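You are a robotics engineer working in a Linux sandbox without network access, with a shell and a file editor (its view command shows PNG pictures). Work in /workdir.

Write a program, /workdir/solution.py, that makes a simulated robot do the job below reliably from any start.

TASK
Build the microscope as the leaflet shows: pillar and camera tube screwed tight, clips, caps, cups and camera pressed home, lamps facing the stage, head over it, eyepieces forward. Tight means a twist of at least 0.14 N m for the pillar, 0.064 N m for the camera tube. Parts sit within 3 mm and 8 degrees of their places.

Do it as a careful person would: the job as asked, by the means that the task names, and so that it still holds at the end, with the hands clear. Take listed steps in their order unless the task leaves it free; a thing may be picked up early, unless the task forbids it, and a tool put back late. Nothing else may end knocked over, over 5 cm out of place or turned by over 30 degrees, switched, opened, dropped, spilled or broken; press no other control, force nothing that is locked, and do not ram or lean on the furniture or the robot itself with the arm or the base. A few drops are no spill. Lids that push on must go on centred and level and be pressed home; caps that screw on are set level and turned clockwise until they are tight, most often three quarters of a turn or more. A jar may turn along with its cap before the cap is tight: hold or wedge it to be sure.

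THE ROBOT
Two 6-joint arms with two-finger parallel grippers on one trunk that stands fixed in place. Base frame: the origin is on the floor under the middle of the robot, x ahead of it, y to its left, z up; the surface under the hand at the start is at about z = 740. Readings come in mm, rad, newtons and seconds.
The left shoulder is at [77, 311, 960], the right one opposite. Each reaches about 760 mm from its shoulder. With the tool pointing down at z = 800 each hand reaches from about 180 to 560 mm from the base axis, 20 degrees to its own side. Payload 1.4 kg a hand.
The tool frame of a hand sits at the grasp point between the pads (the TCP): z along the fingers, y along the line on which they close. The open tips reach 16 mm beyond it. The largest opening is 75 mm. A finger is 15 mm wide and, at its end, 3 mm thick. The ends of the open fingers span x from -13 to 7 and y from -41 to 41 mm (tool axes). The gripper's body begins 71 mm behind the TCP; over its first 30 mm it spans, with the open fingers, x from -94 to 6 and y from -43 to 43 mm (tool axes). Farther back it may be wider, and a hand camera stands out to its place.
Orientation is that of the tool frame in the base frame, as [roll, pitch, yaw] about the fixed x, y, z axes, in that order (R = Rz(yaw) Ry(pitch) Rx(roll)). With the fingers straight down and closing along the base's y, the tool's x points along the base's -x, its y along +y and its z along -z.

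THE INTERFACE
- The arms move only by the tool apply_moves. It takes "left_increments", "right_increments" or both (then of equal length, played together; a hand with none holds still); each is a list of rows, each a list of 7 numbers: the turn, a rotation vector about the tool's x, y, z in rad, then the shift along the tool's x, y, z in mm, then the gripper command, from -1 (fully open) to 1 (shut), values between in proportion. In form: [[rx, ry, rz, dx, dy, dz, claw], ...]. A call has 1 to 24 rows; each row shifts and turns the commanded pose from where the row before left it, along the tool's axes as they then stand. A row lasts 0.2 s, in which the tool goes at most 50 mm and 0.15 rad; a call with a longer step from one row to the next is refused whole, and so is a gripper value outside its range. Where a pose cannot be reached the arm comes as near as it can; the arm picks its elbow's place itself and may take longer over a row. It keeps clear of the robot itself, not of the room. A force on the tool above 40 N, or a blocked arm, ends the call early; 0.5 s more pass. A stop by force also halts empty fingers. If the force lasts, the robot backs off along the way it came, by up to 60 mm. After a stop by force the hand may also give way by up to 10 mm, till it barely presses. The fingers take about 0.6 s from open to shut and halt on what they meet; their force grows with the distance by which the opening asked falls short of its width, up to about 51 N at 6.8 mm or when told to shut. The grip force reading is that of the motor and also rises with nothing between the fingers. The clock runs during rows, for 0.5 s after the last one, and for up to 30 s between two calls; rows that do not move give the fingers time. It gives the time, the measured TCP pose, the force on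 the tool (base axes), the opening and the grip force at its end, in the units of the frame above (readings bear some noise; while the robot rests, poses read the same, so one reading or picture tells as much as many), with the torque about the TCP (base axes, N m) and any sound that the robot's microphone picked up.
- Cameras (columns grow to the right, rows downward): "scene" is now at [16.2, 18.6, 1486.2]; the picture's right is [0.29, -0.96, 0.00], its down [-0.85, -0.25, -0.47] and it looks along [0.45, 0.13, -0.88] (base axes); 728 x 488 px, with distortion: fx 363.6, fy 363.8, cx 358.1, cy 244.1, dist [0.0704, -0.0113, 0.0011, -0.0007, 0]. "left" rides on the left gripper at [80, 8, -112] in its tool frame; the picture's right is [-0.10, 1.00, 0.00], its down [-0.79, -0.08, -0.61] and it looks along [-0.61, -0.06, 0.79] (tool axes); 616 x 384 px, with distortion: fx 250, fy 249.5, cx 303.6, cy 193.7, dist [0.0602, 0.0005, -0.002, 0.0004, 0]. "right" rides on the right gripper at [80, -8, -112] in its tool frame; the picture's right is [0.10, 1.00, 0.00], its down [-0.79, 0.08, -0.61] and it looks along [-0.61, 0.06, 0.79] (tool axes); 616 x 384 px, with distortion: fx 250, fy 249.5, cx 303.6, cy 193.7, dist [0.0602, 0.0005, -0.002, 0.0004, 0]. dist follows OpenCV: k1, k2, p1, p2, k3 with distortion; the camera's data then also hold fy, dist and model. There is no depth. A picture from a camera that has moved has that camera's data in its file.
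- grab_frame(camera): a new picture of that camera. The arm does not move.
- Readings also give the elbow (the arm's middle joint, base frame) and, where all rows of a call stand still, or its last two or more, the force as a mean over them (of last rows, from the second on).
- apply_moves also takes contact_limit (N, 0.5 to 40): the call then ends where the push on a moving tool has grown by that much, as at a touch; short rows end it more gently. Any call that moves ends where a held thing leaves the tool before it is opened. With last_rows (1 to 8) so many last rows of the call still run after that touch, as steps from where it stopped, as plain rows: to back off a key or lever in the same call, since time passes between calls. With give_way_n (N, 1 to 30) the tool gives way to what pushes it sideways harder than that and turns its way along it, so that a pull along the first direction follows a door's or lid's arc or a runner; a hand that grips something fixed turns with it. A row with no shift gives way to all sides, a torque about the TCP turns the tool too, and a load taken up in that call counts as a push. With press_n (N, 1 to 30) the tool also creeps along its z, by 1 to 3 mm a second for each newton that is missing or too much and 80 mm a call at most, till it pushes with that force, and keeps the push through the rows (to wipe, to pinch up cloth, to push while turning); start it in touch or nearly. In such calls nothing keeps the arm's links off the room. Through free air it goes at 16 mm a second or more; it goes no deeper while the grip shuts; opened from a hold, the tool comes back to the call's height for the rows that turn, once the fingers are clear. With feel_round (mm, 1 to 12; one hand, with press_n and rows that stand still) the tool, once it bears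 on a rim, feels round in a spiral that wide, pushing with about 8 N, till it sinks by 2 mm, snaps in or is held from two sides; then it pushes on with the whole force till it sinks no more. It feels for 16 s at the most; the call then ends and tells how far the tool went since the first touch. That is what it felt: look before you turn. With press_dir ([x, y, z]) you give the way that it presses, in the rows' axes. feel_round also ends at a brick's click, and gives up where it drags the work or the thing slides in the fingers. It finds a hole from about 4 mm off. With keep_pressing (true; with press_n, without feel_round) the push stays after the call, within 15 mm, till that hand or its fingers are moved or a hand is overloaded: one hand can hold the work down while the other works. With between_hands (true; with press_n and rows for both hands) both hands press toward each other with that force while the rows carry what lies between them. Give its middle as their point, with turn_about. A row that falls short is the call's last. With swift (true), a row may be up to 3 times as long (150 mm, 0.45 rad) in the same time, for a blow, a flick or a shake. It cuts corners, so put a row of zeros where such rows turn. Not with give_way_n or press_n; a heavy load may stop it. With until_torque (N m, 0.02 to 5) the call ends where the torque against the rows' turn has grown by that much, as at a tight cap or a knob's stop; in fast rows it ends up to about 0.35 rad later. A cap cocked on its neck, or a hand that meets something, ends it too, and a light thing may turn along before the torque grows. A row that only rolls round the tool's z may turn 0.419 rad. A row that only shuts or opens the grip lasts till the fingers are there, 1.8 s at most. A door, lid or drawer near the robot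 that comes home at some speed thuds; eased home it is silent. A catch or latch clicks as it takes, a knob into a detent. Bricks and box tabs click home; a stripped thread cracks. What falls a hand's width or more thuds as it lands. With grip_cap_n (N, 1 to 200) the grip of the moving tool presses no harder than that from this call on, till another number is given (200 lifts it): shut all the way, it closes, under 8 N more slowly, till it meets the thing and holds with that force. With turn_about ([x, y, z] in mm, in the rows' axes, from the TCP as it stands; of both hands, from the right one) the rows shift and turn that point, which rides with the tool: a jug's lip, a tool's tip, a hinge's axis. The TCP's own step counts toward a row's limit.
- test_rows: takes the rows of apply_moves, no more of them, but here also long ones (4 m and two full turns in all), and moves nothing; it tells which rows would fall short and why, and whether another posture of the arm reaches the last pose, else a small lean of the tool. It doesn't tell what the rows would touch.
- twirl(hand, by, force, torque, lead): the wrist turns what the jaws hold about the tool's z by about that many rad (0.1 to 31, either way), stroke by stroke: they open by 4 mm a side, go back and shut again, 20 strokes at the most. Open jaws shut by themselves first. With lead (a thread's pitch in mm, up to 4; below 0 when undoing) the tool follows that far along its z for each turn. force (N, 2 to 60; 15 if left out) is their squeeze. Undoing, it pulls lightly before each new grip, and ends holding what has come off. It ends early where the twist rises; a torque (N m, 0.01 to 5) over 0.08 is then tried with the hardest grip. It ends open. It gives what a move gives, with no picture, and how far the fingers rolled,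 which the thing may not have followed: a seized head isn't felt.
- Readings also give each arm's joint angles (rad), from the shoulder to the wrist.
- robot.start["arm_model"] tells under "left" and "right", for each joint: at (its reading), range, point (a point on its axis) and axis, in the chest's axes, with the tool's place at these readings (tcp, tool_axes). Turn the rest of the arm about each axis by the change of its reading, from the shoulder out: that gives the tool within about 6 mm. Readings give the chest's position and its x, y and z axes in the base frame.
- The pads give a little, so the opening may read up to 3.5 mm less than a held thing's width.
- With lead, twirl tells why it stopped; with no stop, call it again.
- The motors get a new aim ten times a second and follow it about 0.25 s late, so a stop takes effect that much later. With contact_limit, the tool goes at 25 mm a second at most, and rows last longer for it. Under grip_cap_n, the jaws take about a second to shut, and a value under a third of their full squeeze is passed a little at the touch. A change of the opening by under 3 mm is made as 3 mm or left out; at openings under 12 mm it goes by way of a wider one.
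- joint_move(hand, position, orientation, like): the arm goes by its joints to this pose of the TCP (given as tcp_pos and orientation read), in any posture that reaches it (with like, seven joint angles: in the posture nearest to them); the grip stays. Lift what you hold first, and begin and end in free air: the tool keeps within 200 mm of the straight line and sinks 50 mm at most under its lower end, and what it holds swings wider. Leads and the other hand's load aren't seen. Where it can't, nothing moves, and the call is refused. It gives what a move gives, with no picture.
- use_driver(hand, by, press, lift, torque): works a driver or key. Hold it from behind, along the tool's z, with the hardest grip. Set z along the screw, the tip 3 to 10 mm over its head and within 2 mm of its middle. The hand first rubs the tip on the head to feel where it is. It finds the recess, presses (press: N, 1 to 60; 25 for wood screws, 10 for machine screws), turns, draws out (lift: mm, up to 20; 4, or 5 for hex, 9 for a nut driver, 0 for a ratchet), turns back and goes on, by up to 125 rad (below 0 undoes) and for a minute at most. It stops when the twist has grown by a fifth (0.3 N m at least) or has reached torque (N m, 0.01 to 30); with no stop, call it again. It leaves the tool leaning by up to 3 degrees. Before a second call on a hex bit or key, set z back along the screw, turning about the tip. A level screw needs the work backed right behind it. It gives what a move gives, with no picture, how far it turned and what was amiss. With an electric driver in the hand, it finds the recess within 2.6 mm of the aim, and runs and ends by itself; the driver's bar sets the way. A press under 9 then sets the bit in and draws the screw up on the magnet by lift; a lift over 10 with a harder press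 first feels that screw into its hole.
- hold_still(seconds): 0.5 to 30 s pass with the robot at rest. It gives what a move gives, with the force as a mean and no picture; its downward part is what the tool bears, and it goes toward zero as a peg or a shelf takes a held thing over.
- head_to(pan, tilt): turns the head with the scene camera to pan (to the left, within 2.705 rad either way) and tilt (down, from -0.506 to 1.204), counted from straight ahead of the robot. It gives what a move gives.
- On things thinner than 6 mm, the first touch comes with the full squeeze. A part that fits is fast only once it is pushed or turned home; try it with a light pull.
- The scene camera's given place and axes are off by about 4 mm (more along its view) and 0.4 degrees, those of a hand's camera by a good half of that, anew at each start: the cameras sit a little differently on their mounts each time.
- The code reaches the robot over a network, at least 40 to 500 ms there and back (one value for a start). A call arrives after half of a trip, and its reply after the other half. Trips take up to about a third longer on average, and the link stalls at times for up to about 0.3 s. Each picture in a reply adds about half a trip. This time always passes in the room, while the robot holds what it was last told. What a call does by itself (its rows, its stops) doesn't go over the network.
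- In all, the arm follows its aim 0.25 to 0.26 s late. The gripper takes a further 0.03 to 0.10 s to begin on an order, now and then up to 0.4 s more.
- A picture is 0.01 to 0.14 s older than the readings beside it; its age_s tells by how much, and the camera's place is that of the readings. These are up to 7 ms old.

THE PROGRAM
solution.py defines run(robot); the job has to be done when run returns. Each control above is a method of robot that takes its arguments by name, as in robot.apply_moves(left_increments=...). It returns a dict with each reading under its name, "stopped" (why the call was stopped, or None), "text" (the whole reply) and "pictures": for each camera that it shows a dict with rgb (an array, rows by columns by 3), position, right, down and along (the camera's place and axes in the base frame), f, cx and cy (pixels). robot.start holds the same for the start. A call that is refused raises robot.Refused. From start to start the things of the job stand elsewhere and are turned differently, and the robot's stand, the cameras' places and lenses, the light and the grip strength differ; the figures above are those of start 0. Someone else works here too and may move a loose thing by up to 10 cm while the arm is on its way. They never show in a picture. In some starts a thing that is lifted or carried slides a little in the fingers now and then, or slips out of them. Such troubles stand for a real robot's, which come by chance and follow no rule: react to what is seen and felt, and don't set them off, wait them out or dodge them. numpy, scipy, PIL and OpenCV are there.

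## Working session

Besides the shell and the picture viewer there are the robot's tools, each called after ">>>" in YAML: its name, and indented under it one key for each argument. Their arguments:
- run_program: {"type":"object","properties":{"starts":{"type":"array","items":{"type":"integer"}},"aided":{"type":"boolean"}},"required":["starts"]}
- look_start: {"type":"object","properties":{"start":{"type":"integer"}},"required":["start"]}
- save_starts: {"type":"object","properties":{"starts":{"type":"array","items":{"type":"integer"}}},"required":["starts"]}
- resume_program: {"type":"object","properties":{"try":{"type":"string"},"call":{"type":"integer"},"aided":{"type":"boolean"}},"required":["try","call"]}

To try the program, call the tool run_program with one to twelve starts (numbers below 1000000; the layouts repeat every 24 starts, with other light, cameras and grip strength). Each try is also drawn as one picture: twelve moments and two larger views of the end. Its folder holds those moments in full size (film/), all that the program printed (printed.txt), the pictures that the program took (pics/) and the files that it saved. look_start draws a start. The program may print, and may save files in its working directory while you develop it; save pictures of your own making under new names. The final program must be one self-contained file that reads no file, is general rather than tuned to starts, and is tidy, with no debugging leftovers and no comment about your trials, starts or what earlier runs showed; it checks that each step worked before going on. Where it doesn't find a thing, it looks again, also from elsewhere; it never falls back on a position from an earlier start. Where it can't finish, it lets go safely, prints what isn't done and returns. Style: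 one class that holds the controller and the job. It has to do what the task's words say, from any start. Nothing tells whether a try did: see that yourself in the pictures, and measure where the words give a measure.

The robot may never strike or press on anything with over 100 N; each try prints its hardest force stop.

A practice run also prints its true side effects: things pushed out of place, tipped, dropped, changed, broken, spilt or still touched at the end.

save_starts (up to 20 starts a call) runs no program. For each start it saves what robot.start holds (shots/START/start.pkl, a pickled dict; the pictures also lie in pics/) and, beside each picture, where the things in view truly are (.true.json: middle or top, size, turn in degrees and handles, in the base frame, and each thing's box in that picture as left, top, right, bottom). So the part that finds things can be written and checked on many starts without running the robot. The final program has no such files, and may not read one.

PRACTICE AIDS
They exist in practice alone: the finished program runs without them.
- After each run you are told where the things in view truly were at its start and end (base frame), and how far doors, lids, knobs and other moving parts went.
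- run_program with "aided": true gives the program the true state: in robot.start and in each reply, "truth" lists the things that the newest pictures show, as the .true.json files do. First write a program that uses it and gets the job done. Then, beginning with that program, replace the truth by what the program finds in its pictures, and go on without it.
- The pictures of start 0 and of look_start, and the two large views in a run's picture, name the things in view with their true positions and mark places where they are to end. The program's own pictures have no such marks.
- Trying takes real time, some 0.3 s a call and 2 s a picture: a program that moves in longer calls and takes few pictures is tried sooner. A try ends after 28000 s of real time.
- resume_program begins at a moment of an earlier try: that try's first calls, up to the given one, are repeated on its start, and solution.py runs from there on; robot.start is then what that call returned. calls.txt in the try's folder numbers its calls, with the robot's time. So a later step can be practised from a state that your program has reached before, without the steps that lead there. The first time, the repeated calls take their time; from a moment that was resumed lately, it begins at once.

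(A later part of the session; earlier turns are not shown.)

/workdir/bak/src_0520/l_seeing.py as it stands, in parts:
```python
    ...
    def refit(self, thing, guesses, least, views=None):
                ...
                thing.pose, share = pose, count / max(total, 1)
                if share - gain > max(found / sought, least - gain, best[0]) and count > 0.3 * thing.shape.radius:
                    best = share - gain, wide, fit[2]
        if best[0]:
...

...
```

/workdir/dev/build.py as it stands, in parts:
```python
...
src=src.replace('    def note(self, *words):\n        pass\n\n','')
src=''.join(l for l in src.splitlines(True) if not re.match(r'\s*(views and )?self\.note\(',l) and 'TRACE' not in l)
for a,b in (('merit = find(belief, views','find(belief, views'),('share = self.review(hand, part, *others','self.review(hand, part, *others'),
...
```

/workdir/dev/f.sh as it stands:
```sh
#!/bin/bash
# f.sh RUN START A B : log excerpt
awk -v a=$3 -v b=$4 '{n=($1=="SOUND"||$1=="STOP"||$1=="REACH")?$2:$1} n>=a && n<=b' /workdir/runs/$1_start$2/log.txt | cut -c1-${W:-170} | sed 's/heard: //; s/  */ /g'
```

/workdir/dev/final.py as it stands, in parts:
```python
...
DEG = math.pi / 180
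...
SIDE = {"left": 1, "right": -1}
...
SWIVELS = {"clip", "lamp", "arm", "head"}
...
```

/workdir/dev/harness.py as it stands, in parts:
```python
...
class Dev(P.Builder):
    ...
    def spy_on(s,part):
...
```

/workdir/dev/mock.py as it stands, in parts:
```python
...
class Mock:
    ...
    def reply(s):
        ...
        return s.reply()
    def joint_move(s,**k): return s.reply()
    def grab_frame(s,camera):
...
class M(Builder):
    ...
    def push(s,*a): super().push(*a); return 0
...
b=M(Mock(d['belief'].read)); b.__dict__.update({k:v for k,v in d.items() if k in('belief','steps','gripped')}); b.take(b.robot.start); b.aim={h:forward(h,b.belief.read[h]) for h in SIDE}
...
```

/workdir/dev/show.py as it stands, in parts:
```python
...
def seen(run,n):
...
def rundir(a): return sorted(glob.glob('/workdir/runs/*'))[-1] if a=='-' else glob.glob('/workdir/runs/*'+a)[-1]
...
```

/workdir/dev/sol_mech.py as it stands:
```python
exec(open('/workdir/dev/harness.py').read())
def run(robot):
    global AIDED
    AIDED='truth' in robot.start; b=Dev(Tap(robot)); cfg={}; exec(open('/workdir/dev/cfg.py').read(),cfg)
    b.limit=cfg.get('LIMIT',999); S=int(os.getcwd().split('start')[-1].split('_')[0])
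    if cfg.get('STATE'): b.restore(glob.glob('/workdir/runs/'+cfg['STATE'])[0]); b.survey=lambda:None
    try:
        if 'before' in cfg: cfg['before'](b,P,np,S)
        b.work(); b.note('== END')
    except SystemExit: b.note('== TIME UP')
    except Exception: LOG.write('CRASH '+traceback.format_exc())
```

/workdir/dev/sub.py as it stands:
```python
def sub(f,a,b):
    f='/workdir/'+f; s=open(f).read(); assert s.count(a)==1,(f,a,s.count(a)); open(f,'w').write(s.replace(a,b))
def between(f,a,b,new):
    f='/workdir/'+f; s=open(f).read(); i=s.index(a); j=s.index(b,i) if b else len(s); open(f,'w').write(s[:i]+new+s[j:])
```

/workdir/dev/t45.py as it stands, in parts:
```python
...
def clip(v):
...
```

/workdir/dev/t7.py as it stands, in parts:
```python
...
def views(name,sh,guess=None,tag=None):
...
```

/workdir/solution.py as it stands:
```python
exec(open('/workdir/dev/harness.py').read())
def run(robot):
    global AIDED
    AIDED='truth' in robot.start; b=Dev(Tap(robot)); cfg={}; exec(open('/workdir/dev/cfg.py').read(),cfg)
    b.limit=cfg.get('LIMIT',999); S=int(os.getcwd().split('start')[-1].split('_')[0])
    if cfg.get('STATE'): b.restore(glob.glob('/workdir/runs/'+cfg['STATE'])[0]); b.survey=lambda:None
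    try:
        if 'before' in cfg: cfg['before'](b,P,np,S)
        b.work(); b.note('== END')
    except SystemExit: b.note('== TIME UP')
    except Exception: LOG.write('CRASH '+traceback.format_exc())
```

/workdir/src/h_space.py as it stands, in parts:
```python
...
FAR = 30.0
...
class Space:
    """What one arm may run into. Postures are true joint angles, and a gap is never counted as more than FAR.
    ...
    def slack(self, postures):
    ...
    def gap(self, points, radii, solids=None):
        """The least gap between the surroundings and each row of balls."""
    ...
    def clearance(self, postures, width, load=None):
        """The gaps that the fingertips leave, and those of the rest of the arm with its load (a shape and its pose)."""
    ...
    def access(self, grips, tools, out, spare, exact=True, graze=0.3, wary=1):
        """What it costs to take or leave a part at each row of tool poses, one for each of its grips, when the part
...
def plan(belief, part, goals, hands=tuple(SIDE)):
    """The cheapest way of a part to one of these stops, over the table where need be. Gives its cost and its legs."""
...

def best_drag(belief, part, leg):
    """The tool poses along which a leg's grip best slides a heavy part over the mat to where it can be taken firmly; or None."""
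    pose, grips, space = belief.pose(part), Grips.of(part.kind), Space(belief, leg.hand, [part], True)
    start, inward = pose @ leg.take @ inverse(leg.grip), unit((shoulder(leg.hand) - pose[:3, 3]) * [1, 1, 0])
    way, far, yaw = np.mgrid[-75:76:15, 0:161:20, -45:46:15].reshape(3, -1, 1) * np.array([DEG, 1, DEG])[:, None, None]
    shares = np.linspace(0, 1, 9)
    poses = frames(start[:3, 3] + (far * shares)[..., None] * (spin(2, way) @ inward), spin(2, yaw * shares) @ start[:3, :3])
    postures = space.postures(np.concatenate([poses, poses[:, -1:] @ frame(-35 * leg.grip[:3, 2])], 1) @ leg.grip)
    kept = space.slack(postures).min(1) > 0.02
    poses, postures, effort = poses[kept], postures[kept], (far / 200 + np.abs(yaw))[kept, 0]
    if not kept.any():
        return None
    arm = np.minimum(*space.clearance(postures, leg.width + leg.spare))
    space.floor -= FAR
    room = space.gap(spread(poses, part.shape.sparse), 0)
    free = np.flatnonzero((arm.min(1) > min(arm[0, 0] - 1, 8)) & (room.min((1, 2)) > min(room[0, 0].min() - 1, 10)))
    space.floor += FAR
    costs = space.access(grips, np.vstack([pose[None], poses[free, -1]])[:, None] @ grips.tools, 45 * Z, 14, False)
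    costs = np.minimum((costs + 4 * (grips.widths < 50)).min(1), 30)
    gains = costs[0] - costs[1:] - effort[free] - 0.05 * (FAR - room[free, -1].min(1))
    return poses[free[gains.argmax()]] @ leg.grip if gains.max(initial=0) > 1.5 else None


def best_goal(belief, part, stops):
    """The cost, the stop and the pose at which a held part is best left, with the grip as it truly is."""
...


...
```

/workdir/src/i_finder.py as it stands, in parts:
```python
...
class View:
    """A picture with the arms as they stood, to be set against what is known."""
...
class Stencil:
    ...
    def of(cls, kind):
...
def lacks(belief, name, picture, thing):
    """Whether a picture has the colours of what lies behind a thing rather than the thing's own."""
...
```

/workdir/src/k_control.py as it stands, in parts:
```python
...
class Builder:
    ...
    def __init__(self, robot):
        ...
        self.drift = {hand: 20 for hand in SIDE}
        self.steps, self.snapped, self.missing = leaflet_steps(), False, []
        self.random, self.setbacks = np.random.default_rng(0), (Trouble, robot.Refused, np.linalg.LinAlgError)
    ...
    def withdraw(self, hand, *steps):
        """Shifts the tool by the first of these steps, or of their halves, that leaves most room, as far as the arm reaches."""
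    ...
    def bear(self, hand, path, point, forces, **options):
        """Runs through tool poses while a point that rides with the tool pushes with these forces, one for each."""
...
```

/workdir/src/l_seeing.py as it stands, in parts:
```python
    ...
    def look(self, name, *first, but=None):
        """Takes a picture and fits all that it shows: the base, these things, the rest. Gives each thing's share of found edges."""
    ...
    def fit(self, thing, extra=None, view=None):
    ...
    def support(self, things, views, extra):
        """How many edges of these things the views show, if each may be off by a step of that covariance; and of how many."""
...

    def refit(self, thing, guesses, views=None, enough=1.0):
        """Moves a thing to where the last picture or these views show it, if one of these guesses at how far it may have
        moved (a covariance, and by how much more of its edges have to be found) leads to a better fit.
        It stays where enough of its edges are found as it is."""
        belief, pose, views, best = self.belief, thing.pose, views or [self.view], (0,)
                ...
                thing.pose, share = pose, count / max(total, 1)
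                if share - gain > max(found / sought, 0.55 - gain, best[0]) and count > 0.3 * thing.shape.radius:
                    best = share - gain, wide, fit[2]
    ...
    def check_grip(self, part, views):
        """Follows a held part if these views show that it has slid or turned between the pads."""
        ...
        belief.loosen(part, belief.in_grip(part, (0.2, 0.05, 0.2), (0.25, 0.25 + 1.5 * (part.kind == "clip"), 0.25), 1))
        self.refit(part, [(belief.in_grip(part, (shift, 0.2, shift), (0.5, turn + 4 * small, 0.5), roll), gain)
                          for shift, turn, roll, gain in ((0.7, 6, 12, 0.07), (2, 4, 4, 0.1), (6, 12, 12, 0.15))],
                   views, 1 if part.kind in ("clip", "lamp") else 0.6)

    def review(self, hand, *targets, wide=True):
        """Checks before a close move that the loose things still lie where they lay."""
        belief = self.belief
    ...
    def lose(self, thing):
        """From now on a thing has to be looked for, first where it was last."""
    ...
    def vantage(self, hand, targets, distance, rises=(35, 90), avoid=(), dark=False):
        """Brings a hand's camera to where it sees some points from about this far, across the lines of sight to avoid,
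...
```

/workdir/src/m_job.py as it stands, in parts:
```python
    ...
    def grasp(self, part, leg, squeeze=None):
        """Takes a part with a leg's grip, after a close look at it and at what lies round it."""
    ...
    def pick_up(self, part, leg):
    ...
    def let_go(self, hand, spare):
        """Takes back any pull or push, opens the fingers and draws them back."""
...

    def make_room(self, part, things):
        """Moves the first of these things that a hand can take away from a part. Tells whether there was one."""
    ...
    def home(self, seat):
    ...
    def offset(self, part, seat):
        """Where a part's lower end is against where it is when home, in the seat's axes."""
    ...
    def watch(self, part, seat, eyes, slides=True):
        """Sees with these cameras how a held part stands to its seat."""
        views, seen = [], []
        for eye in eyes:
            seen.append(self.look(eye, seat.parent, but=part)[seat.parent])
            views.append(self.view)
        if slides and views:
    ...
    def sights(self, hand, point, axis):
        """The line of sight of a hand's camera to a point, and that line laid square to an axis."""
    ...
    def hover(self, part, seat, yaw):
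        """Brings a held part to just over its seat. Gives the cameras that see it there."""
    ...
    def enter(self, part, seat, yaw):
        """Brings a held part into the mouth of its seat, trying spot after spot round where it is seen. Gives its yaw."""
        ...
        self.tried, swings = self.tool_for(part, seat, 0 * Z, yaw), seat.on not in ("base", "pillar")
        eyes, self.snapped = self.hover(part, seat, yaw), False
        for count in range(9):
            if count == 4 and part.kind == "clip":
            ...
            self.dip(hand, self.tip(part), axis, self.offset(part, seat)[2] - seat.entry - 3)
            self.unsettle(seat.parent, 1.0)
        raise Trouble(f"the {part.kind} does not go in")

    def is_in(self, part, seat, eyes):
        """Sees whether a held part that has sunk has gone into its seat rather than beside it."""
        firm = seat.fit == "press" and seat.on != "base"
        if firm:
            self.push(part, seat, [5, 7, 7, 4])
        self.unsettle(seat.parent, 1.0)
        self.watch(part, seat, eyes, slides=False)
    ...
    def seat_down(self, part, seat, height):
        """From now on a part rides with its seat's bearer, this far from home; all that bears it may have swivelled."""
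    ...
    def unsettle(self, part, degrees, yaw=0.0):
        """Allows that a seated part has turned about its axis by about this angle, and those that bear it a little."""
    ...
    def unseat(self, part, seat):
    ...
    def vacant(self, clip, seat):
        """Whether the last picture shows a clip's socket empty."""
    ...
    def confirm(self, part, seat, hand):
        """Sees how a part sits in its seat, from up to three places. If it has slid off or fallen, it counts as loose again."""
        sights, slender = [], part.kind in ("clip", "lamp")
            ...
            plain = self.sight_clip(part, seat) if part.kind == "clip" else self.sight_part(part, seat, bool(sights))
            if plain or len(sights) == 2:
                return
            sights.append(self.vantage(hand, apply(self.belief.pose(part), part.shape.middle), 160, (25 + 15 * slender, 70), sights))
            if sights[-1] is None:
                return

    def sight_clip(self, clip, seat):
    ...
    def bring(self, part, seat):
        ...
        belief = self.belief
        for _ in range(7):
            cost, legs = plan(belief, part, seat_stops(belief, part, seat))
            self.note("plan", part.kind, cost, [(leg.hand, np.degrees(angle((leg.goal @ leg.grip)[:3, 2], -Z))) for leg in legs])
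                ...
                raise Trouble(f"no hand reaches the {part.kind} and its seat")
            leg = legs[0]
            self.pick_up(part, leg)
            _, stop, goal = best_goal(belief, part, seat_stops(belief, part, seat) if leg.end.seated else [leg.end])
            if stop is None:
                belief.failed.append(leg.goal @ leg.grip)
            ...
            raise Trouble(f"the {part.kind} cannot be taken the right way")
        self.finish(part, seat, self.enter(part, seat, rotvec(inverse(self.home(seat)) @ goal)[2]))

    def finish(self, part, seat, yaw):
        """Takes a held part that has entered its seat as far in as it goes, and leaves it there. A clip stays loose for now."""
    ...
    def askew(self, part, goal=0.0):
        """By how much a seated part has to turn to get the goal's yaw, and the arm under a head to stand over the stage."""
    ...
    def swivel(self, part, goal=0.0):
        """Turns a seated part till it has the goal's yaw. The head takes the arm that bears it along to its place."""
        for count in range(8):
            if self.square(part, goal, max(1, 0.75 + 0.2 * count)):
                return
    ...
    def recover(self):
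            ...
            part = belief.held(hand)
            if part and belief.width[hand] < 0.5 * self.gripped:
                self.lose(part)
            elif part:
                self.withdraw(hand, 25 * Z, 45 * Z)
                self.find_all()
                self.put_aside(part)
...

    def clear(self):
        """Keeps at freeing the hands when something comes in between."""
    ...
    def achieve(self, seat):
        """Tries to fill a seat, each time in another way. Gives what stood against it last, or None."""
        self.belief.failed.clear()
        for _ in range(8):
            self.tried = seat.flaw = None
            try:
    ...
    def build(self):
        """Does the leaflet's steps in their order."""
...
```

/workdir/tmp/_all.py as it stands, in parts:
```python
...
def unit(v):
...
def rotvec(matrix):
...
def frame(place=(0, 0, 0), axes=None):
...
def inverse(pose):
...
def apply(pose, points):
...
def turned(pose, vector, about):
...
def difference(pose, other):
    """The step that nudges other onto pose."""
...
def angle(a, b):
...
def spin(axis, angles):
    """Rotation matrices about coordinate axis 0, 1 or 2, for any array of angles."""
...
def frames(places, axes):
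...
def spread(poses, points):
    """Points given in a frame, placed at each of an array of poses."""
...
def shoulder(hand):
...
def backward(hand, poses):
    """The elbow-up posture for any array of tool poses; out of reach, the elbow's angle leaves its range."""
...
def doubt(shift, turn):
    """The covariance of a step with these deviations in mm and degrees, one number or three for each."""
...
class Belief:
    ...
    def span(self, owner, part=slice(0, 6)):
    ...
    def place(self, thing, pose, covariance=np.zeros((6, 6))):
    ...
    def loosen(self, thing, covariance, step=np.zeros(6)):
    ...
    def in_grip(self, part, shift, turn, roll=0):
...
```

```bash
cd /workdir/dev; python - <<'EOF'
from sub import *
between('src/h_space.py','def best_drag(belief, part, leg):','def best_goal(belief, part, stops):','''def best_drag(belief, part, leg):
    """The tool poses along which a leg's grip best slides a heavy part over the mat to where it can be taken firmly; or None."""
    pose, grips, space = belief.pose(part), Grips.of(part.kind), Space(belief, leg.hand, [part], True)
    start, inward = pose @ leg.take @ inverse(leg.grip), unit((shoulder(leg.hand) - pose[:3, 3]) * [1, 1, 0])
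    drags = np.mgrid[-75:76:15, 0:161:20, -45:46:15].reshape(3, -1).T * [DEG, 1, DEG]

    def slid(chosen, shares):
        way, far, yaw = chosen.T[..., None]
        return frames(start[:3, 3] + (far * shares)[..., None] * (spin(2, way) @ inward), spin(2, yaw * shares) @ start[:3, :3])

    poses = slid(drags, np.linspace(0, 1, 7))
    postures = space.postures(np.concatenate([poses @ leg.grip, poses[:, -1:] @ leg.grip @ frame(-35 * Z)], 1))
    kept = np.union1d(0, np.flatnonzero(space.slack(postures).min(1) > 0.02))
    drags, poses, arm = drags[kept], poses[kept], np.minimum(*space.clearance(postures[kept], leg.width + leg.spare))
    space.floor -= FAR
    room = space.gap(spread(poses, part.shape.sparse), 0).min(2)
    free = np.flatnonzero((arm.min(1) > min(arm[0, 0] - 1, 8)) & (room.min(1) > min(room[0, 0] - 1, 10)))
    costs = space.access(grips, np.vstack([pose[None], poses[free, -1]])[:, None] @ grips.tools, 45 * Z, 14, False)
    costs = np.minimum((costs + 4 * (grips.widths < 50)).min(1), 30)
    gains = costs[0] - costs[1:] - np.abs(drags[free]) @ [0, 0.005, 1] - 0.05 * (FAR - room[free, -1])
    return slid(drags[free[gains.argmax()]], np.linspace(0, 1, 19)) @ leg.grip if gains.max(initial=0) > 1.5 else None


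''')
sub('src/m_job.py','''    def make_room(self, part, things):''','''    def drag(self, part, leg):
        """Slides the head to a better place if a leg only gets it by an end or askew. Tells whether it has.

        The hand bears about half of its weight meanwhile, so that it neither swings in the grip nor tips over."""
        belief, hand = self.belief, leg.hand
        poor = part.kind == "head" and (leg.width < 50 or not np.allclose(leg.take, leg.grip))
        path = best_drag(belief, part, leg) if poor else None
        if path is None:
            return False
        self.grasp(part, leg)
        pinch, step = apply(belief.pose(hand) @ inverse(leg.grip), leg.point), (path[-1] - path[0])[:3, 3] * [1, 1, 0]
        self.bear(hand, [path[0], *path, path[-1]], pinch, 3.2 * Z + 2 * step / (np.linalg.norm(step) + 5))
        self.bear(hand, path[[-1] * 3], pinch + step, np.zeros(3))
        pose = belief.pose(hand) @ inverse(leg.grip)
        self.note("dragged to", difference(belief.pose(hand), path[-1]), step, self.spy_on(part))
        belief.place(part, frame([*pose[:2, 3], part.pose[2, 3]], spin(2, rotvec(pose)[2])), doubt((4, 4, 1), (1, 1, 5)))
        self.let_go(hand, leg.spare)
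        self.review(hand, part, wide=False)
        return True

    def make_room(self, part, things):''')
sub('src/m_job.py','''            leg = legs[0]
            self.pick_up(part, leg)''','''            leg = legs[0]
            if count < 3 and self.drag(part, leg):
                continue
            self.pick_up(part, leg)''')
sub('src/m_job.py','''        for _ in range(7):
            cost, legs = plan(''','''        for count in range(8):
            cost, legs = plan(''')
sub('src/m_job.py','''        self.finish(part, seat, self.enter(part, seat, rotvec(inverse(self.home(seat)) @ goal)[2]))
''','''        yaw, self.snapped = rotvec(inverse(self.home(seat)) @ goal)[2], False
        try:
            yaw = self.enter(part, seat, yaw)
        except Trouble:
            if not self.snapped:
                raise
        self.finish(part, seat, yaw)
''')
sub('src/m_job.py','''        eyes, self.snapped = self.hover(part, seat, yaw), False
''','''        eyes = self.hover(part, seat, yaw)
''')
sub('src/m_job.py','''        views, seen = [], []
        for eye in eyes:
            seen.append(self.look(eye, seat.parent, but=part)[seat.parent])
            views.append(self.view)''','''        views, seen, bearer = [], [], seat.parent
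        while bearer.seat and bearer.kind not in SWIVELS:
            bearer = bearer.holder
        for eye in eyes:
            shares = self.look(eye, seat.parent, but=part)
            seen += [shares[seat.parent], shares[bearer]]
            views.append(self.view)''')
sub('src/m_job.py','''        self.unsettle(seat.parent, 1.0)
        self.watch(part, seat, eyes, slides=False)
        if part.kind == "clip" and self.vacant(part, seat):
            return False
        *aside, height = self.offset(part, seat)
        centred = math.hypot(*aside) < 1.2 + (seat.free + seat.catch) / 2 or (seat.on == "base" and height < 0.25 * seat.entry)
        return self.snapped or (centred and -3 < height < seat.entry - (0.4 + 0.1 * firm) * seat.free)''','''        self.unsettle(seat.parent, 1.0)
        if self.snapped:
            return True
        self.watch(part, seat, eyes, slides=False)
        if part.kind == "clip" and self.vacant(part, seat):
            return False
        *aside, height = self.offset(part, seat)
        centred = math.hypot(*aside) < 1.2 + (seat.free + seat.catch) / 2 or (seat.on == "base" and height < 0.25 * seat.entry)
        return centred and -3 < height < seat.entry - (0.4 + 0.1 * firm) * seat.free''')
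# confirm tells whether the part was plainly seen
sub('src/m_job.py','''        """Sees how a part sits in its seat, from up to three places. If it has slid off or fallen, it counts as loose again."""''','''        """Sees how a part sits in its seat, from up to three places, and tells whether it is plainly seen there.
        If it has slid off or fallen, it counts as loose again."""''')
sub('src/m_job.py','''            if plain or len(sights) == 2:
                return
            sights.append(self.vantage(hand, apply(self.belief.pose(part), part.shape.middle), 160, (25 + 15 * slender, 70), sights))
            if sights[-1] is None:
                return
''','''            if plain or len(sights) == 2:
                return plain
            sights.append(self.vantage(hand, apply(self.belief.pose(part), part.shape.middle), 160, (25 + 15 * slender, 70), sights))
            if sights[-1] is None:
                return False
''')
sub('src/m_job.py','''            if part and belief.width[hand] < 0.5 * self.gripped:
                self.lose(part)
            elif part:
                self.withdraw(hand, 25 * Z, 45 * Z)
''','''            if part and belief.width[hand] < 0.5 * self.gripped:
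                self.trace(part, self.seat, hand)
            elif part:
                self.withdraw(hand, 25 * Z, 45 * Z)
''')
sub('src/m_job.py','''    def clear(self):''','''    def trace(self, part, seat, hand):
        """Sees whether a part that has left the fingers by the seat at hand has fallen into it. If not, it has to be looked for."""
        *aside, height = self.offset(part, seat)
        if seat.kind == part.kind and seat.part is None and math.hypot(*aside) < 25 + 0.5 * part.shape.radius and height < seat.entry + 60:
            self.seat_down(part, seat, 1.5 * bool(seat.fit))
            with contextlib.suppress(Trouble):
                self.let_go(hand, 10)
                if self.confirm(part, seat, hand) and (part.kind == "clip" or (self.fit(part) or 0) > 0.55):
                    if not lacks(self.belief, self.view.name, self.view.picture, part):
                        return
            self.unseat(part, seat)
        if not part.lost:
            self.lose(part)

    def clear(self):''')
sub('src/m_job.py','''        self.belief.failed.clear()
        for _ in range(8):''','''        self.belief.failed.clear()
        self.seat = seat
        for _ in range(8):''')
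sub('src/k_control.py','''        self.steps, self.snapped, self.missing = leaflet_steps(), False, []''','''        self.steps, self.seat, self.snapped, self.missing = leaflet_steps(), None, False, []''')
# refit threshold and roll scan
sub('src/l_seeing.py','def refit(self, thing, guesses, views=None, enough=1.0):','def refit(self, thing, guesses, views=None, enough=1.0, least=0.55):')
sub('src/l_seeing.py','''        It stays where enough of its edges are found as it is."""''','''        It stays where enough of its edges are found as it is, and the better fit has to find at least that share."""''')
sub('src/l_seeing.py','max(found / sought, 0.55 - gain, best[0])','max(found / sought, least - gain, best[0])')
sub('src/l_seeing.py','''        self.refit(part, [(belief.in_grip(part, (shift, 0.2, shift), (0.5, turn + 4 * small, 0.5), roll), gain)
                          for shift, turn, roll, gain in ((0.7, 6, 12, 0.07), (2, 4, 4, 0.1), (6, 12, 12, 0.15))],
                   views, 1 if part.kind in ("clip", "lamp") else 0.6)
''','''        if not small:
            self.unroll(part, views)
        self.refit(part, [(belief.in_grip(part, (shift, 0.2, shift), (0.5, turn + 4 * small, 0.5), roll), gain)
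                          for shift, turn, roll, gain in ((0.7, 6, 12, 0.07), (2, 4, 4, 0.1), (6, 12, 12, 0.15))],
                   views, 1 if part.kind in ("clip", "lamp") else 0.6, 0.68 if part.kind == "clip" and len(views) > 1 else 0.55)

    def unroll(self, part, views):
        """Follows a big held part that has swung far round between the pads."""
        pose, pivot, near = part.pose, apply(part.pose, part.pinched), self.belief.in_grip(part, (2, 0.2, 2), (0.7, 2, 0.7))
        rolls, merits = np.append(0, np.arange(-40, 41, 4)) * DEG, []
        for roll in rolls:
            part.pose = turned(pose, roll * Y, pivot)
            found, sought = self.support([part], views, near)
            merits.append(found / (sought + 10))
            if merits[0] > 0.45 or not sought:
                break
        swung_round = max(merits) > max(merits[0] + 0.15, 0.48)
        part.pose = turned(pose, rolls[np.argmax(merits)] * swung_round * Y, pivot)
        len(merits) > 1 and self.note("unroll", merits[0], max(merits), rolls[np.argmax(merits)] / DEG)
        if swung_round:
            self.belief.loosen(part, near)
''')
sub('dev/build.py',r"r'\s*(views and )?self\.note\('",r"r'\s*(views and |len\(merits\) > 1 and )?self\.note\('")
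EOF
grep -n "^def lacks" -A22 ../src/i_finder.py
cat > t72.py <<'EOF'
from t60 import *
run=rundir('044_start149')
class T(Builder):
    def __init__(s): pass
    def note(s,*w): print('   ',*w)
for n in (1157,1176,1179,1180,1183,1184):
    name,p,B=seen(run,n); b=T(); b.belief=B; b.view=View(B,name,p); part=B.of('head')[0]
    print(n,name,'tilt',angle(B.pose(part)[:3,2],Z)/DEG,b.support([part],[b.view],doubt(0,0)))
    t0=time.time(); b.check_grip(part,[b.view]); print('  ->',b.fit(part),b.fit(part),angle(B.pose(part)[:3,2],Z)/DEG,time.time()-t0)
EOF
python t72.py; python t70.py 044_start149 044_start154 044_start159 044_start163
```

```text
319:def lacks(belief, name, picture, thing):
320-    """Whether a picture has the colours of what lies behind a thing rather than the thing's own."""
321-    scene, camera, index = belief.scene(), belief.camera(name, picture)[0], belief.things.index(thing)
322-    inside = apply(inverse(camera) @ scene[index][1], Stencil.of(thing.kind)[0].points[:100])
323-    pixels, (_, material, owner) = picture.project(inside), cast(scene, camera, unit(inside))
324-    behind = cast(scene[:index] + scene[index + 1:], camera, unit(inside))[1]
325-    seen = (owner == index) & picture.contains(pixels, 3) & (inside[:, 2] > 20) & (behind < HAND) & (behind != material)
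326-    if seen.sum() < 30:
327-        return False
328-    tint = tints(picture.sample(pixels[None, seen])[0], belief.greens[name])
329-    own, other = (likeness(tint, *TINTS[which[seen]].swapaxes(0, 1)) for which in (material, behind))
330-    return np.mean(other > own + 8) > 0.6
331-
332-
333-def darkness(belief, name, picture, clip, socket):
334-    """How many times darker than the deck round it a picture shows the socket at this pose, were a clip not there.
335-    It is 0 where other things hide the socket."""
336-    scene, camera = belief.scene(), belief.camera(name, picture)[0]
337-    del scene[belief.things.index(clip)]
338-    spots = apply(inverse(camera) @ socket, np.vstack([radius * spin(2, YAWS[::6]) @ X for radius in (1, 2.2, 7.5)]))
339-    pixels = picture.project(spots)
340-    seen = (cast(scene, camera, unit(spots))[0] > np.linalg.norm(spots, axis=1) - 3) & picture.contains(pixels, 3) & (spots[:, 2] > 20)
341-    grey = picture.sample(pixels[None]).mean(-1).ravel()
1157 right tilt 23.854338841213323 (np.float64(109.51918169989355), np.float64(183.99999999999997))
  -> 0.5953901494407111 0.5942642227245826 23.763363116505428 0.21682357788085938
1176 right tilt 0.4409487211892618 (np.float64(66.79912417041405), np.float64(258.0))
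  -> 0.26404547264160333 0.26404547264160333 0.4409487211892618 0.27300333976745605
1179 right tilt 0.32963583478106295 (np.float64(65.09140389741546), np.float64(258.0))
  -> 0.25648082860039584 0.25648082860039584 0.32963583478106295 0.26006150245666504
1180 left tilt 0.3326622596549448 (np.float64(14.698128371360799), np.float64(117.0))
    unroll 0.19452318972033358 0.5954589450557375 8.0
  -> 0.6608939939629612 0.6511259670565829 10.76826751390757 0.7202718257904053
1183 right tilt 0.7635136190553257 (np.float64(63.59361391889241), np.float64(258.0))
  -> 0.24852097046830435 0.24852097046830435 0.7635136190553257 0.2818117141723633
1184 left tilt 0.7670274846243125 (np.float64(10.94258842480151), np.float64(144.5))
    unroll 0.24792042062130407 0.6453597982878762 8.0
  -> 0.69891662802131 0.7089738775267486 11.273819562546947 0.8601577281951904
044_start149 base [600. 158. 740.]
   [ 802. -167.] -112 11.1 [('right', 36.0, 11, 'skew', 75)] 3.5s 1.2s
   [ 789. -174.] -147 6.0 [('right', 36.0, 11, '', 75)] 0.2s 1.4s
044_start154 base [520.   8. 740.]
   [ 646. -157.] 20 17.3 [('right', 30.0, 5, '', 58)] 1.3s 3.0s
   [ 608. -146.] 50 6.4 [('right', 56.0, 5, '', 67)] 0.8s 0.0s
044_start159 base [528. 136. 740.]
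   [ 657. -305.] -26 8.6 [('right', 36.0, 11, '', 75)] 0.7s 1.7s
   [ 570. -254.] -26 4.9 [('right', 56.0, 11, '', 15), ('left', 56.0, 11, '', 15)] 1.1s 0.0s
044_start163 base [454. 129. 740.]
   [672. -72.] 50 12.4 [('right', 56.0, 11, 'skew', 59), ('left', 56.0, 5, '', 61)] 2.1s 4.7s
   [ 678. -202.] 68 4.8 [('right', 56.0, 11, '', 59), ('left', 56.0, 5, '', 61)] 1.4s 0.0s
```

```bash
cd /workdir/dev; cat > t73.py <<'EOF'
from t60 import *
run=rundir('044_start149')
class T(Builder):
    def __init__(s): pass
    def note(s,*w): print('   ',*w)
for n in (1176,):
    name,p,B=seen(run,n); b=T(); b.belief=B; b.view=View(B,name,p); part=B.of('head')[0]
    pose, pivot, near = part.pose, apply(part.pose, part.pinched), B.in_grip(part, (2, 0.2, 2), (0.7, 2, 0.7))
    for roll in np.arange(-24,25,4):
        part.pose=turned(pose,roll*DEG*Y,pivot); print(roll,b.fit(part,near))
    part.pose=pose
    for shift, turn, roll, gain in ((0.7, 6, 12, 0.07), (2, 4, 4, 0.1), (6, 12, 12, 0.15)):
        wide=B.in_grip(part, (shift, 0.2, shift), (0.5, turn, 0.5), roll); f=b.fit(part,wide); B.loosen(part,doubt(0,0),f[2]); print(f,b.support([part],[b.view],wide/100)); part.pose=pose
EOF
python t73.py
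```

```text
-24 (np.float64(0.23722857320176427), np.float64(55.86732898901548), array([-0.16,  1.05,  0.86,  0.03, -0.02, -0.  ]))
-20 (np.float64(0.2508249473926413), np.float64(67.72273579601314), array([ 0.64,  2.54,  1.39,  0.  , -0.02,  0.01]))
-16 (np.float64(0.25407999974608464), np.float64(63.26591993677507), array([ 0.98,  3.74,  2.53, -0.  , -0.02, -0.  ]))
-12 (np.float64(0.2497841697197428), np.float64(60.94733741161724), array([ 1.24,  4.4 ,  5.56,  0.06, -0.03, -0.  ]))
-8 (np.float64(0.3195772101018977), np.float64(83.0900746264934), array([-0.17, -3.45, -8.52, -0.24,  0.04, -0.02]))
-4 (np.float64(0.47577357128319214), np.float64(122.27380781978039), array([-0.74, -5.61, -9.91, -0.26,  0.06, -0.02]))
0 (np.float64(0.4793356303857401), np.float64(122.23058574836374), array([-0.63, -4.97, -7.88, -0.19,  0.05, -0.02]))
4 (np.float64(0.478312078926237), np.float64(119.09970765263301), array([-0.34, -4.02, -5.66, -0.13,  0.03, -0.01]))
8 (np.float64(0.4696851779230962), np.float64(119.30003519246644), array([-0.06, -2.92, -3.37, -0.06,  0.02, -0.02]))
12 (np.float64(0.47120390856690925), np.float64(119.21458886742803), array([ 0.23, -1.66, -1.06,  0.01,  0.01, -0.02]))
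16 (np.float64(0.47244334122303766), np.float64(120.00060867065156), array([ 0.51, -0.25,  1.25,  0.07, -0.  , -0.02]))
20 (np.float64(0.47241593782815405), np.float64(119.99364820835113), array([ 0.84,  1.37,  3.58,  0.14, -0.02, -0.02]))
24 (np.float64(0.45124715072784827), np.float64(115.0680234356013), array([ 0.81,  1.96,  3.17,  0.14,  0.01, -0.02]))
(np.float64(0.4776578534817795), np.float64(121.325094784372), array([-0.44, -4.97, -7.95, -0.2 ,  0.04, -0.01])) (np.float64(121.23292855855998), np.float64(251.0))
(np.float64(0.46926050110279516), np.float64(119.19216728010997), array([-0.49, -4.97, -7.9 , -0.2 ,  0.04, -0.01])) (np.float64(120.9987638174135), np.float64(250.0))
(np.float64(0.47568605324071833), np.float64(120.34857146990174), array([-0.53, -5.09, -8.01, -0.2 ,  0.04, -0.01])) (np.float64(118.42954553457233), np.float64(248.0))
```

```bash
cd /workdir/dev; python - <<'EOF'
from sub import *
between('src/l_seeing.py','\n    def unroll(self, part, views):','\n    def review(','')
sub('src/l_seeing.py','''        if not small:
            self.unroll(part, views)
''','')
sub('src/l_seeing.py','''                if share - gain > max(found / sought, least - gain, best[0]) and count > 0.3 * thing.shape.radius:
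''','''                plain = share > least or (thing.holder in SIDE and share > max(found / sought + 0.17, 0.42) and count > found + 35)
                if plain and share - gain > max(found / sought, best[0]) and count > 0.3 * thing.shape.radius:
''')
sub('src/l_seeing.py','''and the better fit has to find at least that share."""''','''and the better fit has to find the least share
        or, for a held thing, many more of them."""''')
sub('dev/build.py',r"r'\s*(views and |len\(merits\) > 1 and )?self\.note\('",r"r'\s*(views and )?self\.note\('")
EOF
sed -n '/def refit/,/def retrace/p;/def check_grip/,/def review/p' ../src/l_seeing.py; python t72.py; cd ..; W=150 dev/f.sh 044 152 240 330 | head -50
```

```text
    def refit(self, thing, guesses, views=None, enough=1.0, least=0.55):
        """Moves a thing to where the last picture or these views show it, if one of these guesses at how far it may have
        moved (a covariance, and by how much more of its edges have to be found) leads to a better fit.
        It stays where enough of its edges are found as it is, and the better fit has to find the least share
        or, for a held thing, many more of them."""
        belief, pose, views, best = self.belief, thing.pose, views or [self.view], (0,)
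        found, sought = self.support([thing], views, doubt(0, 0))
        for (wide, gain), view in itertools.product(guesses if found < enough * sought else (), views):
            fit = self.fit(thing, wide, view)
            if fit:
                belief.loosen(thing, doubt(0, 0), fit[2])
                count, total = self.support([thing], views, wide / 100)
                thing.pose, share = pose, count / max(total, 1)
                plain = share > least or (thing.holder in SIDE and share > max(found / sought + 0.17, 0.42) and count > found + 35)
                if plain and share - gain > max(found / sought, best[0]) and count > 0.3 * thing.shape.radius:
                    best = share - gain, wide, fit[2]
        if best[0]:
            self.note("MOVED", thing.kind, found / sought, best[0], best[2])
            belief.loosen(thing, best[1] / 2, best[2])
        return best[0] > 0

    def retrace(self, part, yaws=np.arange(-8, 9) * 9 * DEG):
    def check_grip(self, part, views):
        """Follows a held part if these views show that it has slid or turned between the pads."""
        belief, small = self.belief, part.shape.radius < 45
        belief.loosen(part, belief.in_grip(part, (0.2, 0.05, 0.2), (0.25, 0.25 + 1.5 * (part.kind == "clip"), 0.25), 1))
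        self.refit(part, [(belief.in_grip(part, (shift, 0.2, shift), (0.5, turn + 4 * small, 0.5), roll), gain)
                          for shift, turn, roll, gain in ((0.7, 6, 12, 0.07), (2, 4, 4, 0.1), (6, 12, 12, 0.15))],
                   views, 1 if part.kind in ("clip", "lamp") else 0.6, 0.68 if part.kind == "clip" and len(views) > 1 else 0.55)

    def review(self, hand, *targets, wide=True):
1157 right tilt 23.854338841213323 (np.float64(109.51918169989355), np.float64(183.99999999999997))
  -> 0.5953901494407111 0.5942642227245826 23.763363116505428 0.1772010326385498
1176 right tilt 0.4409487211892618 (np.float64(66.79912417041405), np.float64(258.0))
    MOVED head 0.26404547264160333 0.414858524666916 [-0.45 -4.95 -7.92 -0.2   0.04 -0.01]
  -> 0.47226477122728194 0.4826387768977275 11.241909092412488 0.27333950996398926
1179 right tilt 0.32963583478106295 (np.float64(65.09140389741546), np.float64(258.0))
    MOVED head 0.25648082860039584 0.41420187579776985 [-0.49 -5.11 -8.08 -0.2   0.05 -0.02]
  -> 0.4745097791225314 0.4838263505103668 11.44865945601641 0.3241105079650879
1180 left tilt 0.3326622596549448 (np.float64(14.698128371360799), np.float64(117.0))
    MOVED head 0.12994021578918694 0.5898779704162493 [ 1.02 -5.   -8.39 -0.19  0.06 -0.03]
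  -> 0.652199209448453 0.652917302761974 10.678493140649831 0.2407374382019043
1183 right tilt 0.7635136190553257 (np.float64(63.59361391889241), np.float64(258.0))
    MOVED head 0.24852097046830435 0.404368780845056 [-0.46 -5.03 -8.1  -0.2   0.04 -0.01]
  -> 0.4796932381512043 0.48528158665968363 11.406063342687407 0.2884988784790039
1184 left tilt 0.7670274846243125 (np.float64(10.94258842480151), np.float64(144.5))
    MOVED head 0.07594648214156381 0.6251905318932385 [ 0.4  -5.45 -7.88 -0.2   0.07 -0.03]
  -> 0.7153068449466056 0.7128449489081677 11.409457268090437 0.30379533767700195
240 review left (0.65) ~[-0.2 2.5 -0.1] t88/66 y38.0 z745.0
253 grasp clip [0.2 -1.3 -1.9|0.4 0.2 0.2] 9.40 10.80
255 review left (0.73) ~[-0.2 2.5 0.2] t85/65 y51.0 z768.0
255 held 0.73 9.40
261 review left (0.23 0.83) ~[-0.5 0.5 1.3] t0/20 y-117.0 z783.0
261 held 0.23 9.50
263 watch (0.19) (0.82) [ 1.4 -0.9 15.3] ~[-1.3 -0.2 1. ] t0/20 y-116.0 z779.0
269 poised [0. 0.] [-0.2 -0.2 -0.6|0.4 -0.3 -0.2]
273 dipped 8.30 [-1. 0.9 8.4]
274 push 3 [-1.7 0.6 8.5] [ 0.4 -0.9 5.1]
275 push 1 [-0.2 1.2 9.2] [-0.7 -1. 1.6]
284 poised [ 0.2 -0.2] [0.1 -0.0 -0.0|-0.1 0.3 0.2]
288 dipped 8.30 [-1.2 -0.4 8.1]
289 push 3 [-1.6 0.3 9. ] [ 2.4 -3.2 4.6]
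290 push 1 [-1.1 0. 8.7] [ 0.1 -0.3 1.3]
293 watch (0.10) (0.82) [ 1.7 0.7 11.8] ~[-0.7 1.5 1.4] t1/21 y-116.0 z775.0
296 poised [-1. 0.2] [-0.6 -0.0 -0.3|0.5 0.3 -0.0]
300 dipped 8.30 [-2.3 0.9 8.5]
301 push 3 [-1.1 0.5 9.2] [-1.9 0. 3.7]
302 push 1 [-0.2 0.7 8.8] [ 3.8 -1.9 -0.3]
315 poised [-0.2 -1.2] [0.1 -0.5 1.0|-0.1 -0.2 -0.1]
319 dipped 8.30 [-1.4 -1.5 8.6]
320 push 3 [-2.7 -1.3 9. ] [-0.1 -0.7 4.3]
321 push 1 [-2.2 -1.4 9. ] [-1.5 0.9 0. ]
328 review left (0.26 0.83) ~[-0.4 1.8 0.6] t0/19 y-115.0 z785.0
328 held 0.26 9.50
330 watch (0.11) (0.82) [-1.6 -3.4 9.9] ~[-0.8 1.6 0.9] t1/20 y-115.0 z774.0
```

```bash
cd /workdir/dev; (SAY="TROUBLE,stroke,plan,dragged to" timeout 500 python mock.py 044_start149 1138 'Builder.blade_turn=lambda s,c: 0.0' 2>&1 | tail -25 | cut -c1-200) & 
(SAY="TROUBLE,plan,confirm" timeout 500 python mock.py 044_start164 1314 '
Builder.blade_turn=lambda s,c: 0.0
_p=Builder.poise; cnt={}
def poise(s,part,seat,*a):
    cnt[part.kind]=cnt.get(part.kind,0)+1
    if cnt[part.kind]==1 and part.kind in ("head","eyepiece","cup"): s.gripped=np.inf; raise Trouble("left the tool")
    return _p(s,part,seat,*a)
Builder.poise=poise
lacks=lambda *a: False
' 2>&1 | tail -40 | cut -c1-160 > ../tmp/mock2.txt) ; wait; cat ../tmp/mock2.txt
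```

```text
722 plan head 7.951699330790226 [('right', np.float64(45.0)), ('left', np.float64(30.275680290820727))]
780 plan head 9.250233217166123 [('right', np.float64(75.30851534315048))]
831 TROUBLE something is in the way of the head
867 plan head 9.576062794444802 [('right', np.float64(75.31105548435497))]
878 dragged to [ 0.4  -1.72 -0.04  0.    0.   -0.  ] [-31.57  51.2    0.  ] 
880 plan head 4.995880342292299 [('right', np.float64(37.49999999999997)), ('left', np.float64(30.275680290820727))]
942 plan head 5.409724755872743 [('right', np.float64(37.499999999999986)), ('left', np.float64(30.275680290820727))]
1009 plan head 5.360945893334938 [('right', np.float64(37.499999999999986)), ('left', np.float64(30.275680290820727))]
1076 plan head 5.313381396152292 [('right', np.float64(37.499999999999986)), ('left', np.float64(30.275680290820727))]
1143 plan head 5.2676676751395615 [('right', np.float64(37.499999999999986)), ('left', np.float64(30.275680290820727))]
1210 plan head 5.2178120931993845 [('right', np.float64(37.499999999999986)), ('left', np.float64(30.275680290820727))]
1277 plan head 5.167782115561994 [('right', np.float64(37.499999999999986)), ('left', np.float64(30.275680290820727))]
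1344 TROUBLE the head cannot be taken the right way
1345 plan head 7.561362971910135 [('right', np.float64(29.999999999999993)), ('left', np.float64(30.275680290820727))]
1365 plan head 1.351894291233835 [('left', np.float64(30.275680290820727))]
1398 plan tube 1.7617034837560326 [('right', np.float64(82.73038994695796))]
1421 stroke tube left [-200.    0.] 0.5185185185185185 52.811113940552396 [-0. -0. 25.]
1485 plan camera 3.5471016157785975 [('right', np.float64(45.00000000000024)), ('left', np.float64(45.27544227961855))]
1501 plan camera 0.8844599218320393 [('left', np.float64(45.27544227961855))]
1525 plan eyepiece 0.8112075931272952 [('left', np.float64(60.275342961999115))]
1545 plan eyepiece 0.8547008393437886 [('left', np.float64(72.48716101984681))]
1568 plan cup 1.2913856125519918 [('left', np.float64(67.15468859370316))]
1588 plan cup 2.3169552017406 [('right', np.float64(64.49057573783595))]
The microscope is built.
calls 1626 cpu 61.11597752571106
15 confirm lamp 0.8 [0.17 1.11 0.02] tilt 5.230983173492886 yaw 0.0860879802365132
30 confirm lamp 0.8 [-0.18  1.01 -0.27] tilt 3.911651568431106 yaw 0.049943920453161435
30 plan head 1.3684267891300288 [('right', np.float64(30.322272398613286))]
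45 TROUBLE left the tool
49 confirm head 0.8 [-0.  0.  0.] tilt 0.0 yaw 0.07207550795069605
50 plan tube 1.3767553850886736 [('left', np.float64(59.54818940487053))]
69 confirm tube 0.8 [0. 0. 3.] tilt 0.0 yaw 0.0
119 confirm tube 0.8 [0. 0. 0.] tilt 0.0 yaw 0.0
119 plan camera 1.1066291711660061 [('right', np.float64(30.322691801990498))]
138 confirm camera 0.8 [0. 0. 0.] tilt 0.0 yaw -0.0296089149590456
138 plan eyepiece 0.8266130165298972 [('right', np.float64(43.95647174030514))]
149 TROUBLE left the tool
152 confirm eyepiece 0.8 [ 0. -0.  0.] tilt 0.0 yaw 0.0
167 plan eyepiece 0.8637074352315328 [('right', np.float64(48.51145436313511))]
191 confirm eyepiece 0.8 [ 0. -0.  0.] tilt 0.0 yaw 0.0
191 plan eyepiece 0.8121842392538434 [('right', np.float64(32.29375787733416))]
216 confirm eyepiece 0.8 [-0.  0.  0.] tilt 0.0 yaw 0.0
216 plan cup 1.2770872863438 [('right', np.float64(52.99929109424617))]
228 TROUBLE left the tool
231 confirm cup 0.8 [-0.   0.   1.5] tilt 0.0 yaw 0.0
244 plan cup 1.6702191478300805 [('left', np.float64(58.53410709714889))]
267 confirm cup 0.8 [-0. -0.  0.] tilt 0.0 yaw 0.0
267 plan cup 2.1378761676151585 [('right', np.float64(75.32126158070123))]
292 confirm cup 0.8 [0. 0. 0.] tilt 0.0 yaw 0.0
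The microscope is built.
calls 304 cpu 49.685471057891846
```

```bash
cd /workdir/dev; python - <<'EOF'
from sub import *
sub('dev/mock.py','''    def joint_move(s,**k): return s.reply()''','''    def joint_move(s,hand,position,orientation,**k):
        h=hand; q=backward(h,frame(position,Rotation.from_euler('xyz',orientation).as_matrix())); lag=q-b.lead(h,q)-b.belief.push[h]*(1/STIFFNESS+b.belief.errors[b.belief.span(h,FLEX)])-s.q[h]; f=b.friction(h,q); s.q[h]=s.q[h]+lag-np.clip(lag,-f,f)
        return s.reply()''')
EOF
for a in "044_start149 1138" "044_start163 976"; do (SAY="TROUBLE,plan,dragged to" timeout 500 python mock.py $a 'Builder.blade_turn=lambda s,c: 0.0' 2>&1 | head -14 | cut -c1-200 > ../tmp/mock_${a% *}.txt) & done; wait; cat ../tmp/mock_044*.txt
```

```text
1 plan head 11.135424930069268 [('right', np.float64(75.16478070589014))]
16 dragged to [-0.67 -0.45 -2.08 -0.    0.    0.  ] [-16.77  27.3    0.  ] 
18 plan head 5.997249063723739 [('right', np.float64(75.16478070588957))]
60 plan tube 1.7650096620104523 [('right', np.float64(82.72844921481384))]
143 plan camera 3.547438150064431 [('right', np.float64(45.00000000000024)), ('left', np.float64(45.27685178489956))]
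160 plan camera 0.8848042460935359 [('left', np.float64(45.27685178489956))]
183 plan eyepiece 0.8112139805072367 [('left', np.float64(60.27675533192311))]
206 plan eyepiece 0.8573513027459341 [('left', np.float64(72.4875877294132))]
229 plan cup 1.2918164911906456 [('left', np.float64(67.15567226159597))]
249 plan cup 2.265493884518965 [('right', np.float64(64.48998956700063))]
The microscope is built.
calls 287 cpu 20.5792875289917
18 plan head 12.464001509901678 [('right', np.float64(58.960023130322384)), ('left', np.float64(0.6728588800249676))]
33 dragged to [-0.93  0.02 -2.4  -0.    0.01 -0.  ] [  11.35 -119.46    0.  ] 
35 plan head 3.9402853289698574 [('right', np.float64(67.88369454689567))]
102 plan tube 1.2416918811552549 [('right', np.float64(75.52101024442783))]
161 plan camera 1.0805010930223533 [('right', np.float64(53.02179481509784))]
186 plan eyepiece 0.8028285986582083 [('left', np.float64(35.24927131647422))]
211 plan eyepiece 0.8406496945517397 [('right', np.float64(64.84342901780303))]
235 plan cup 1.2190582435870998 [('left', np.float64(41.29952758160925))]
259 plan cup 1.201192438874265 [('right', np.float64(58.32271114779424))]
The microscope is built.
calls 295 cpu 38.69935846328735
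```

```bash
cd /workdir; : > tmp/crashes; rm -rf bak/src_045; cp -r src bak/src_045
cmp solution.py dev/sol_mech.py; cat dev/cfg.py; df -h /workdir | tail -1
```

```text
LIMIT=105
/dev/vda        252G   33G   49G  41% /
```

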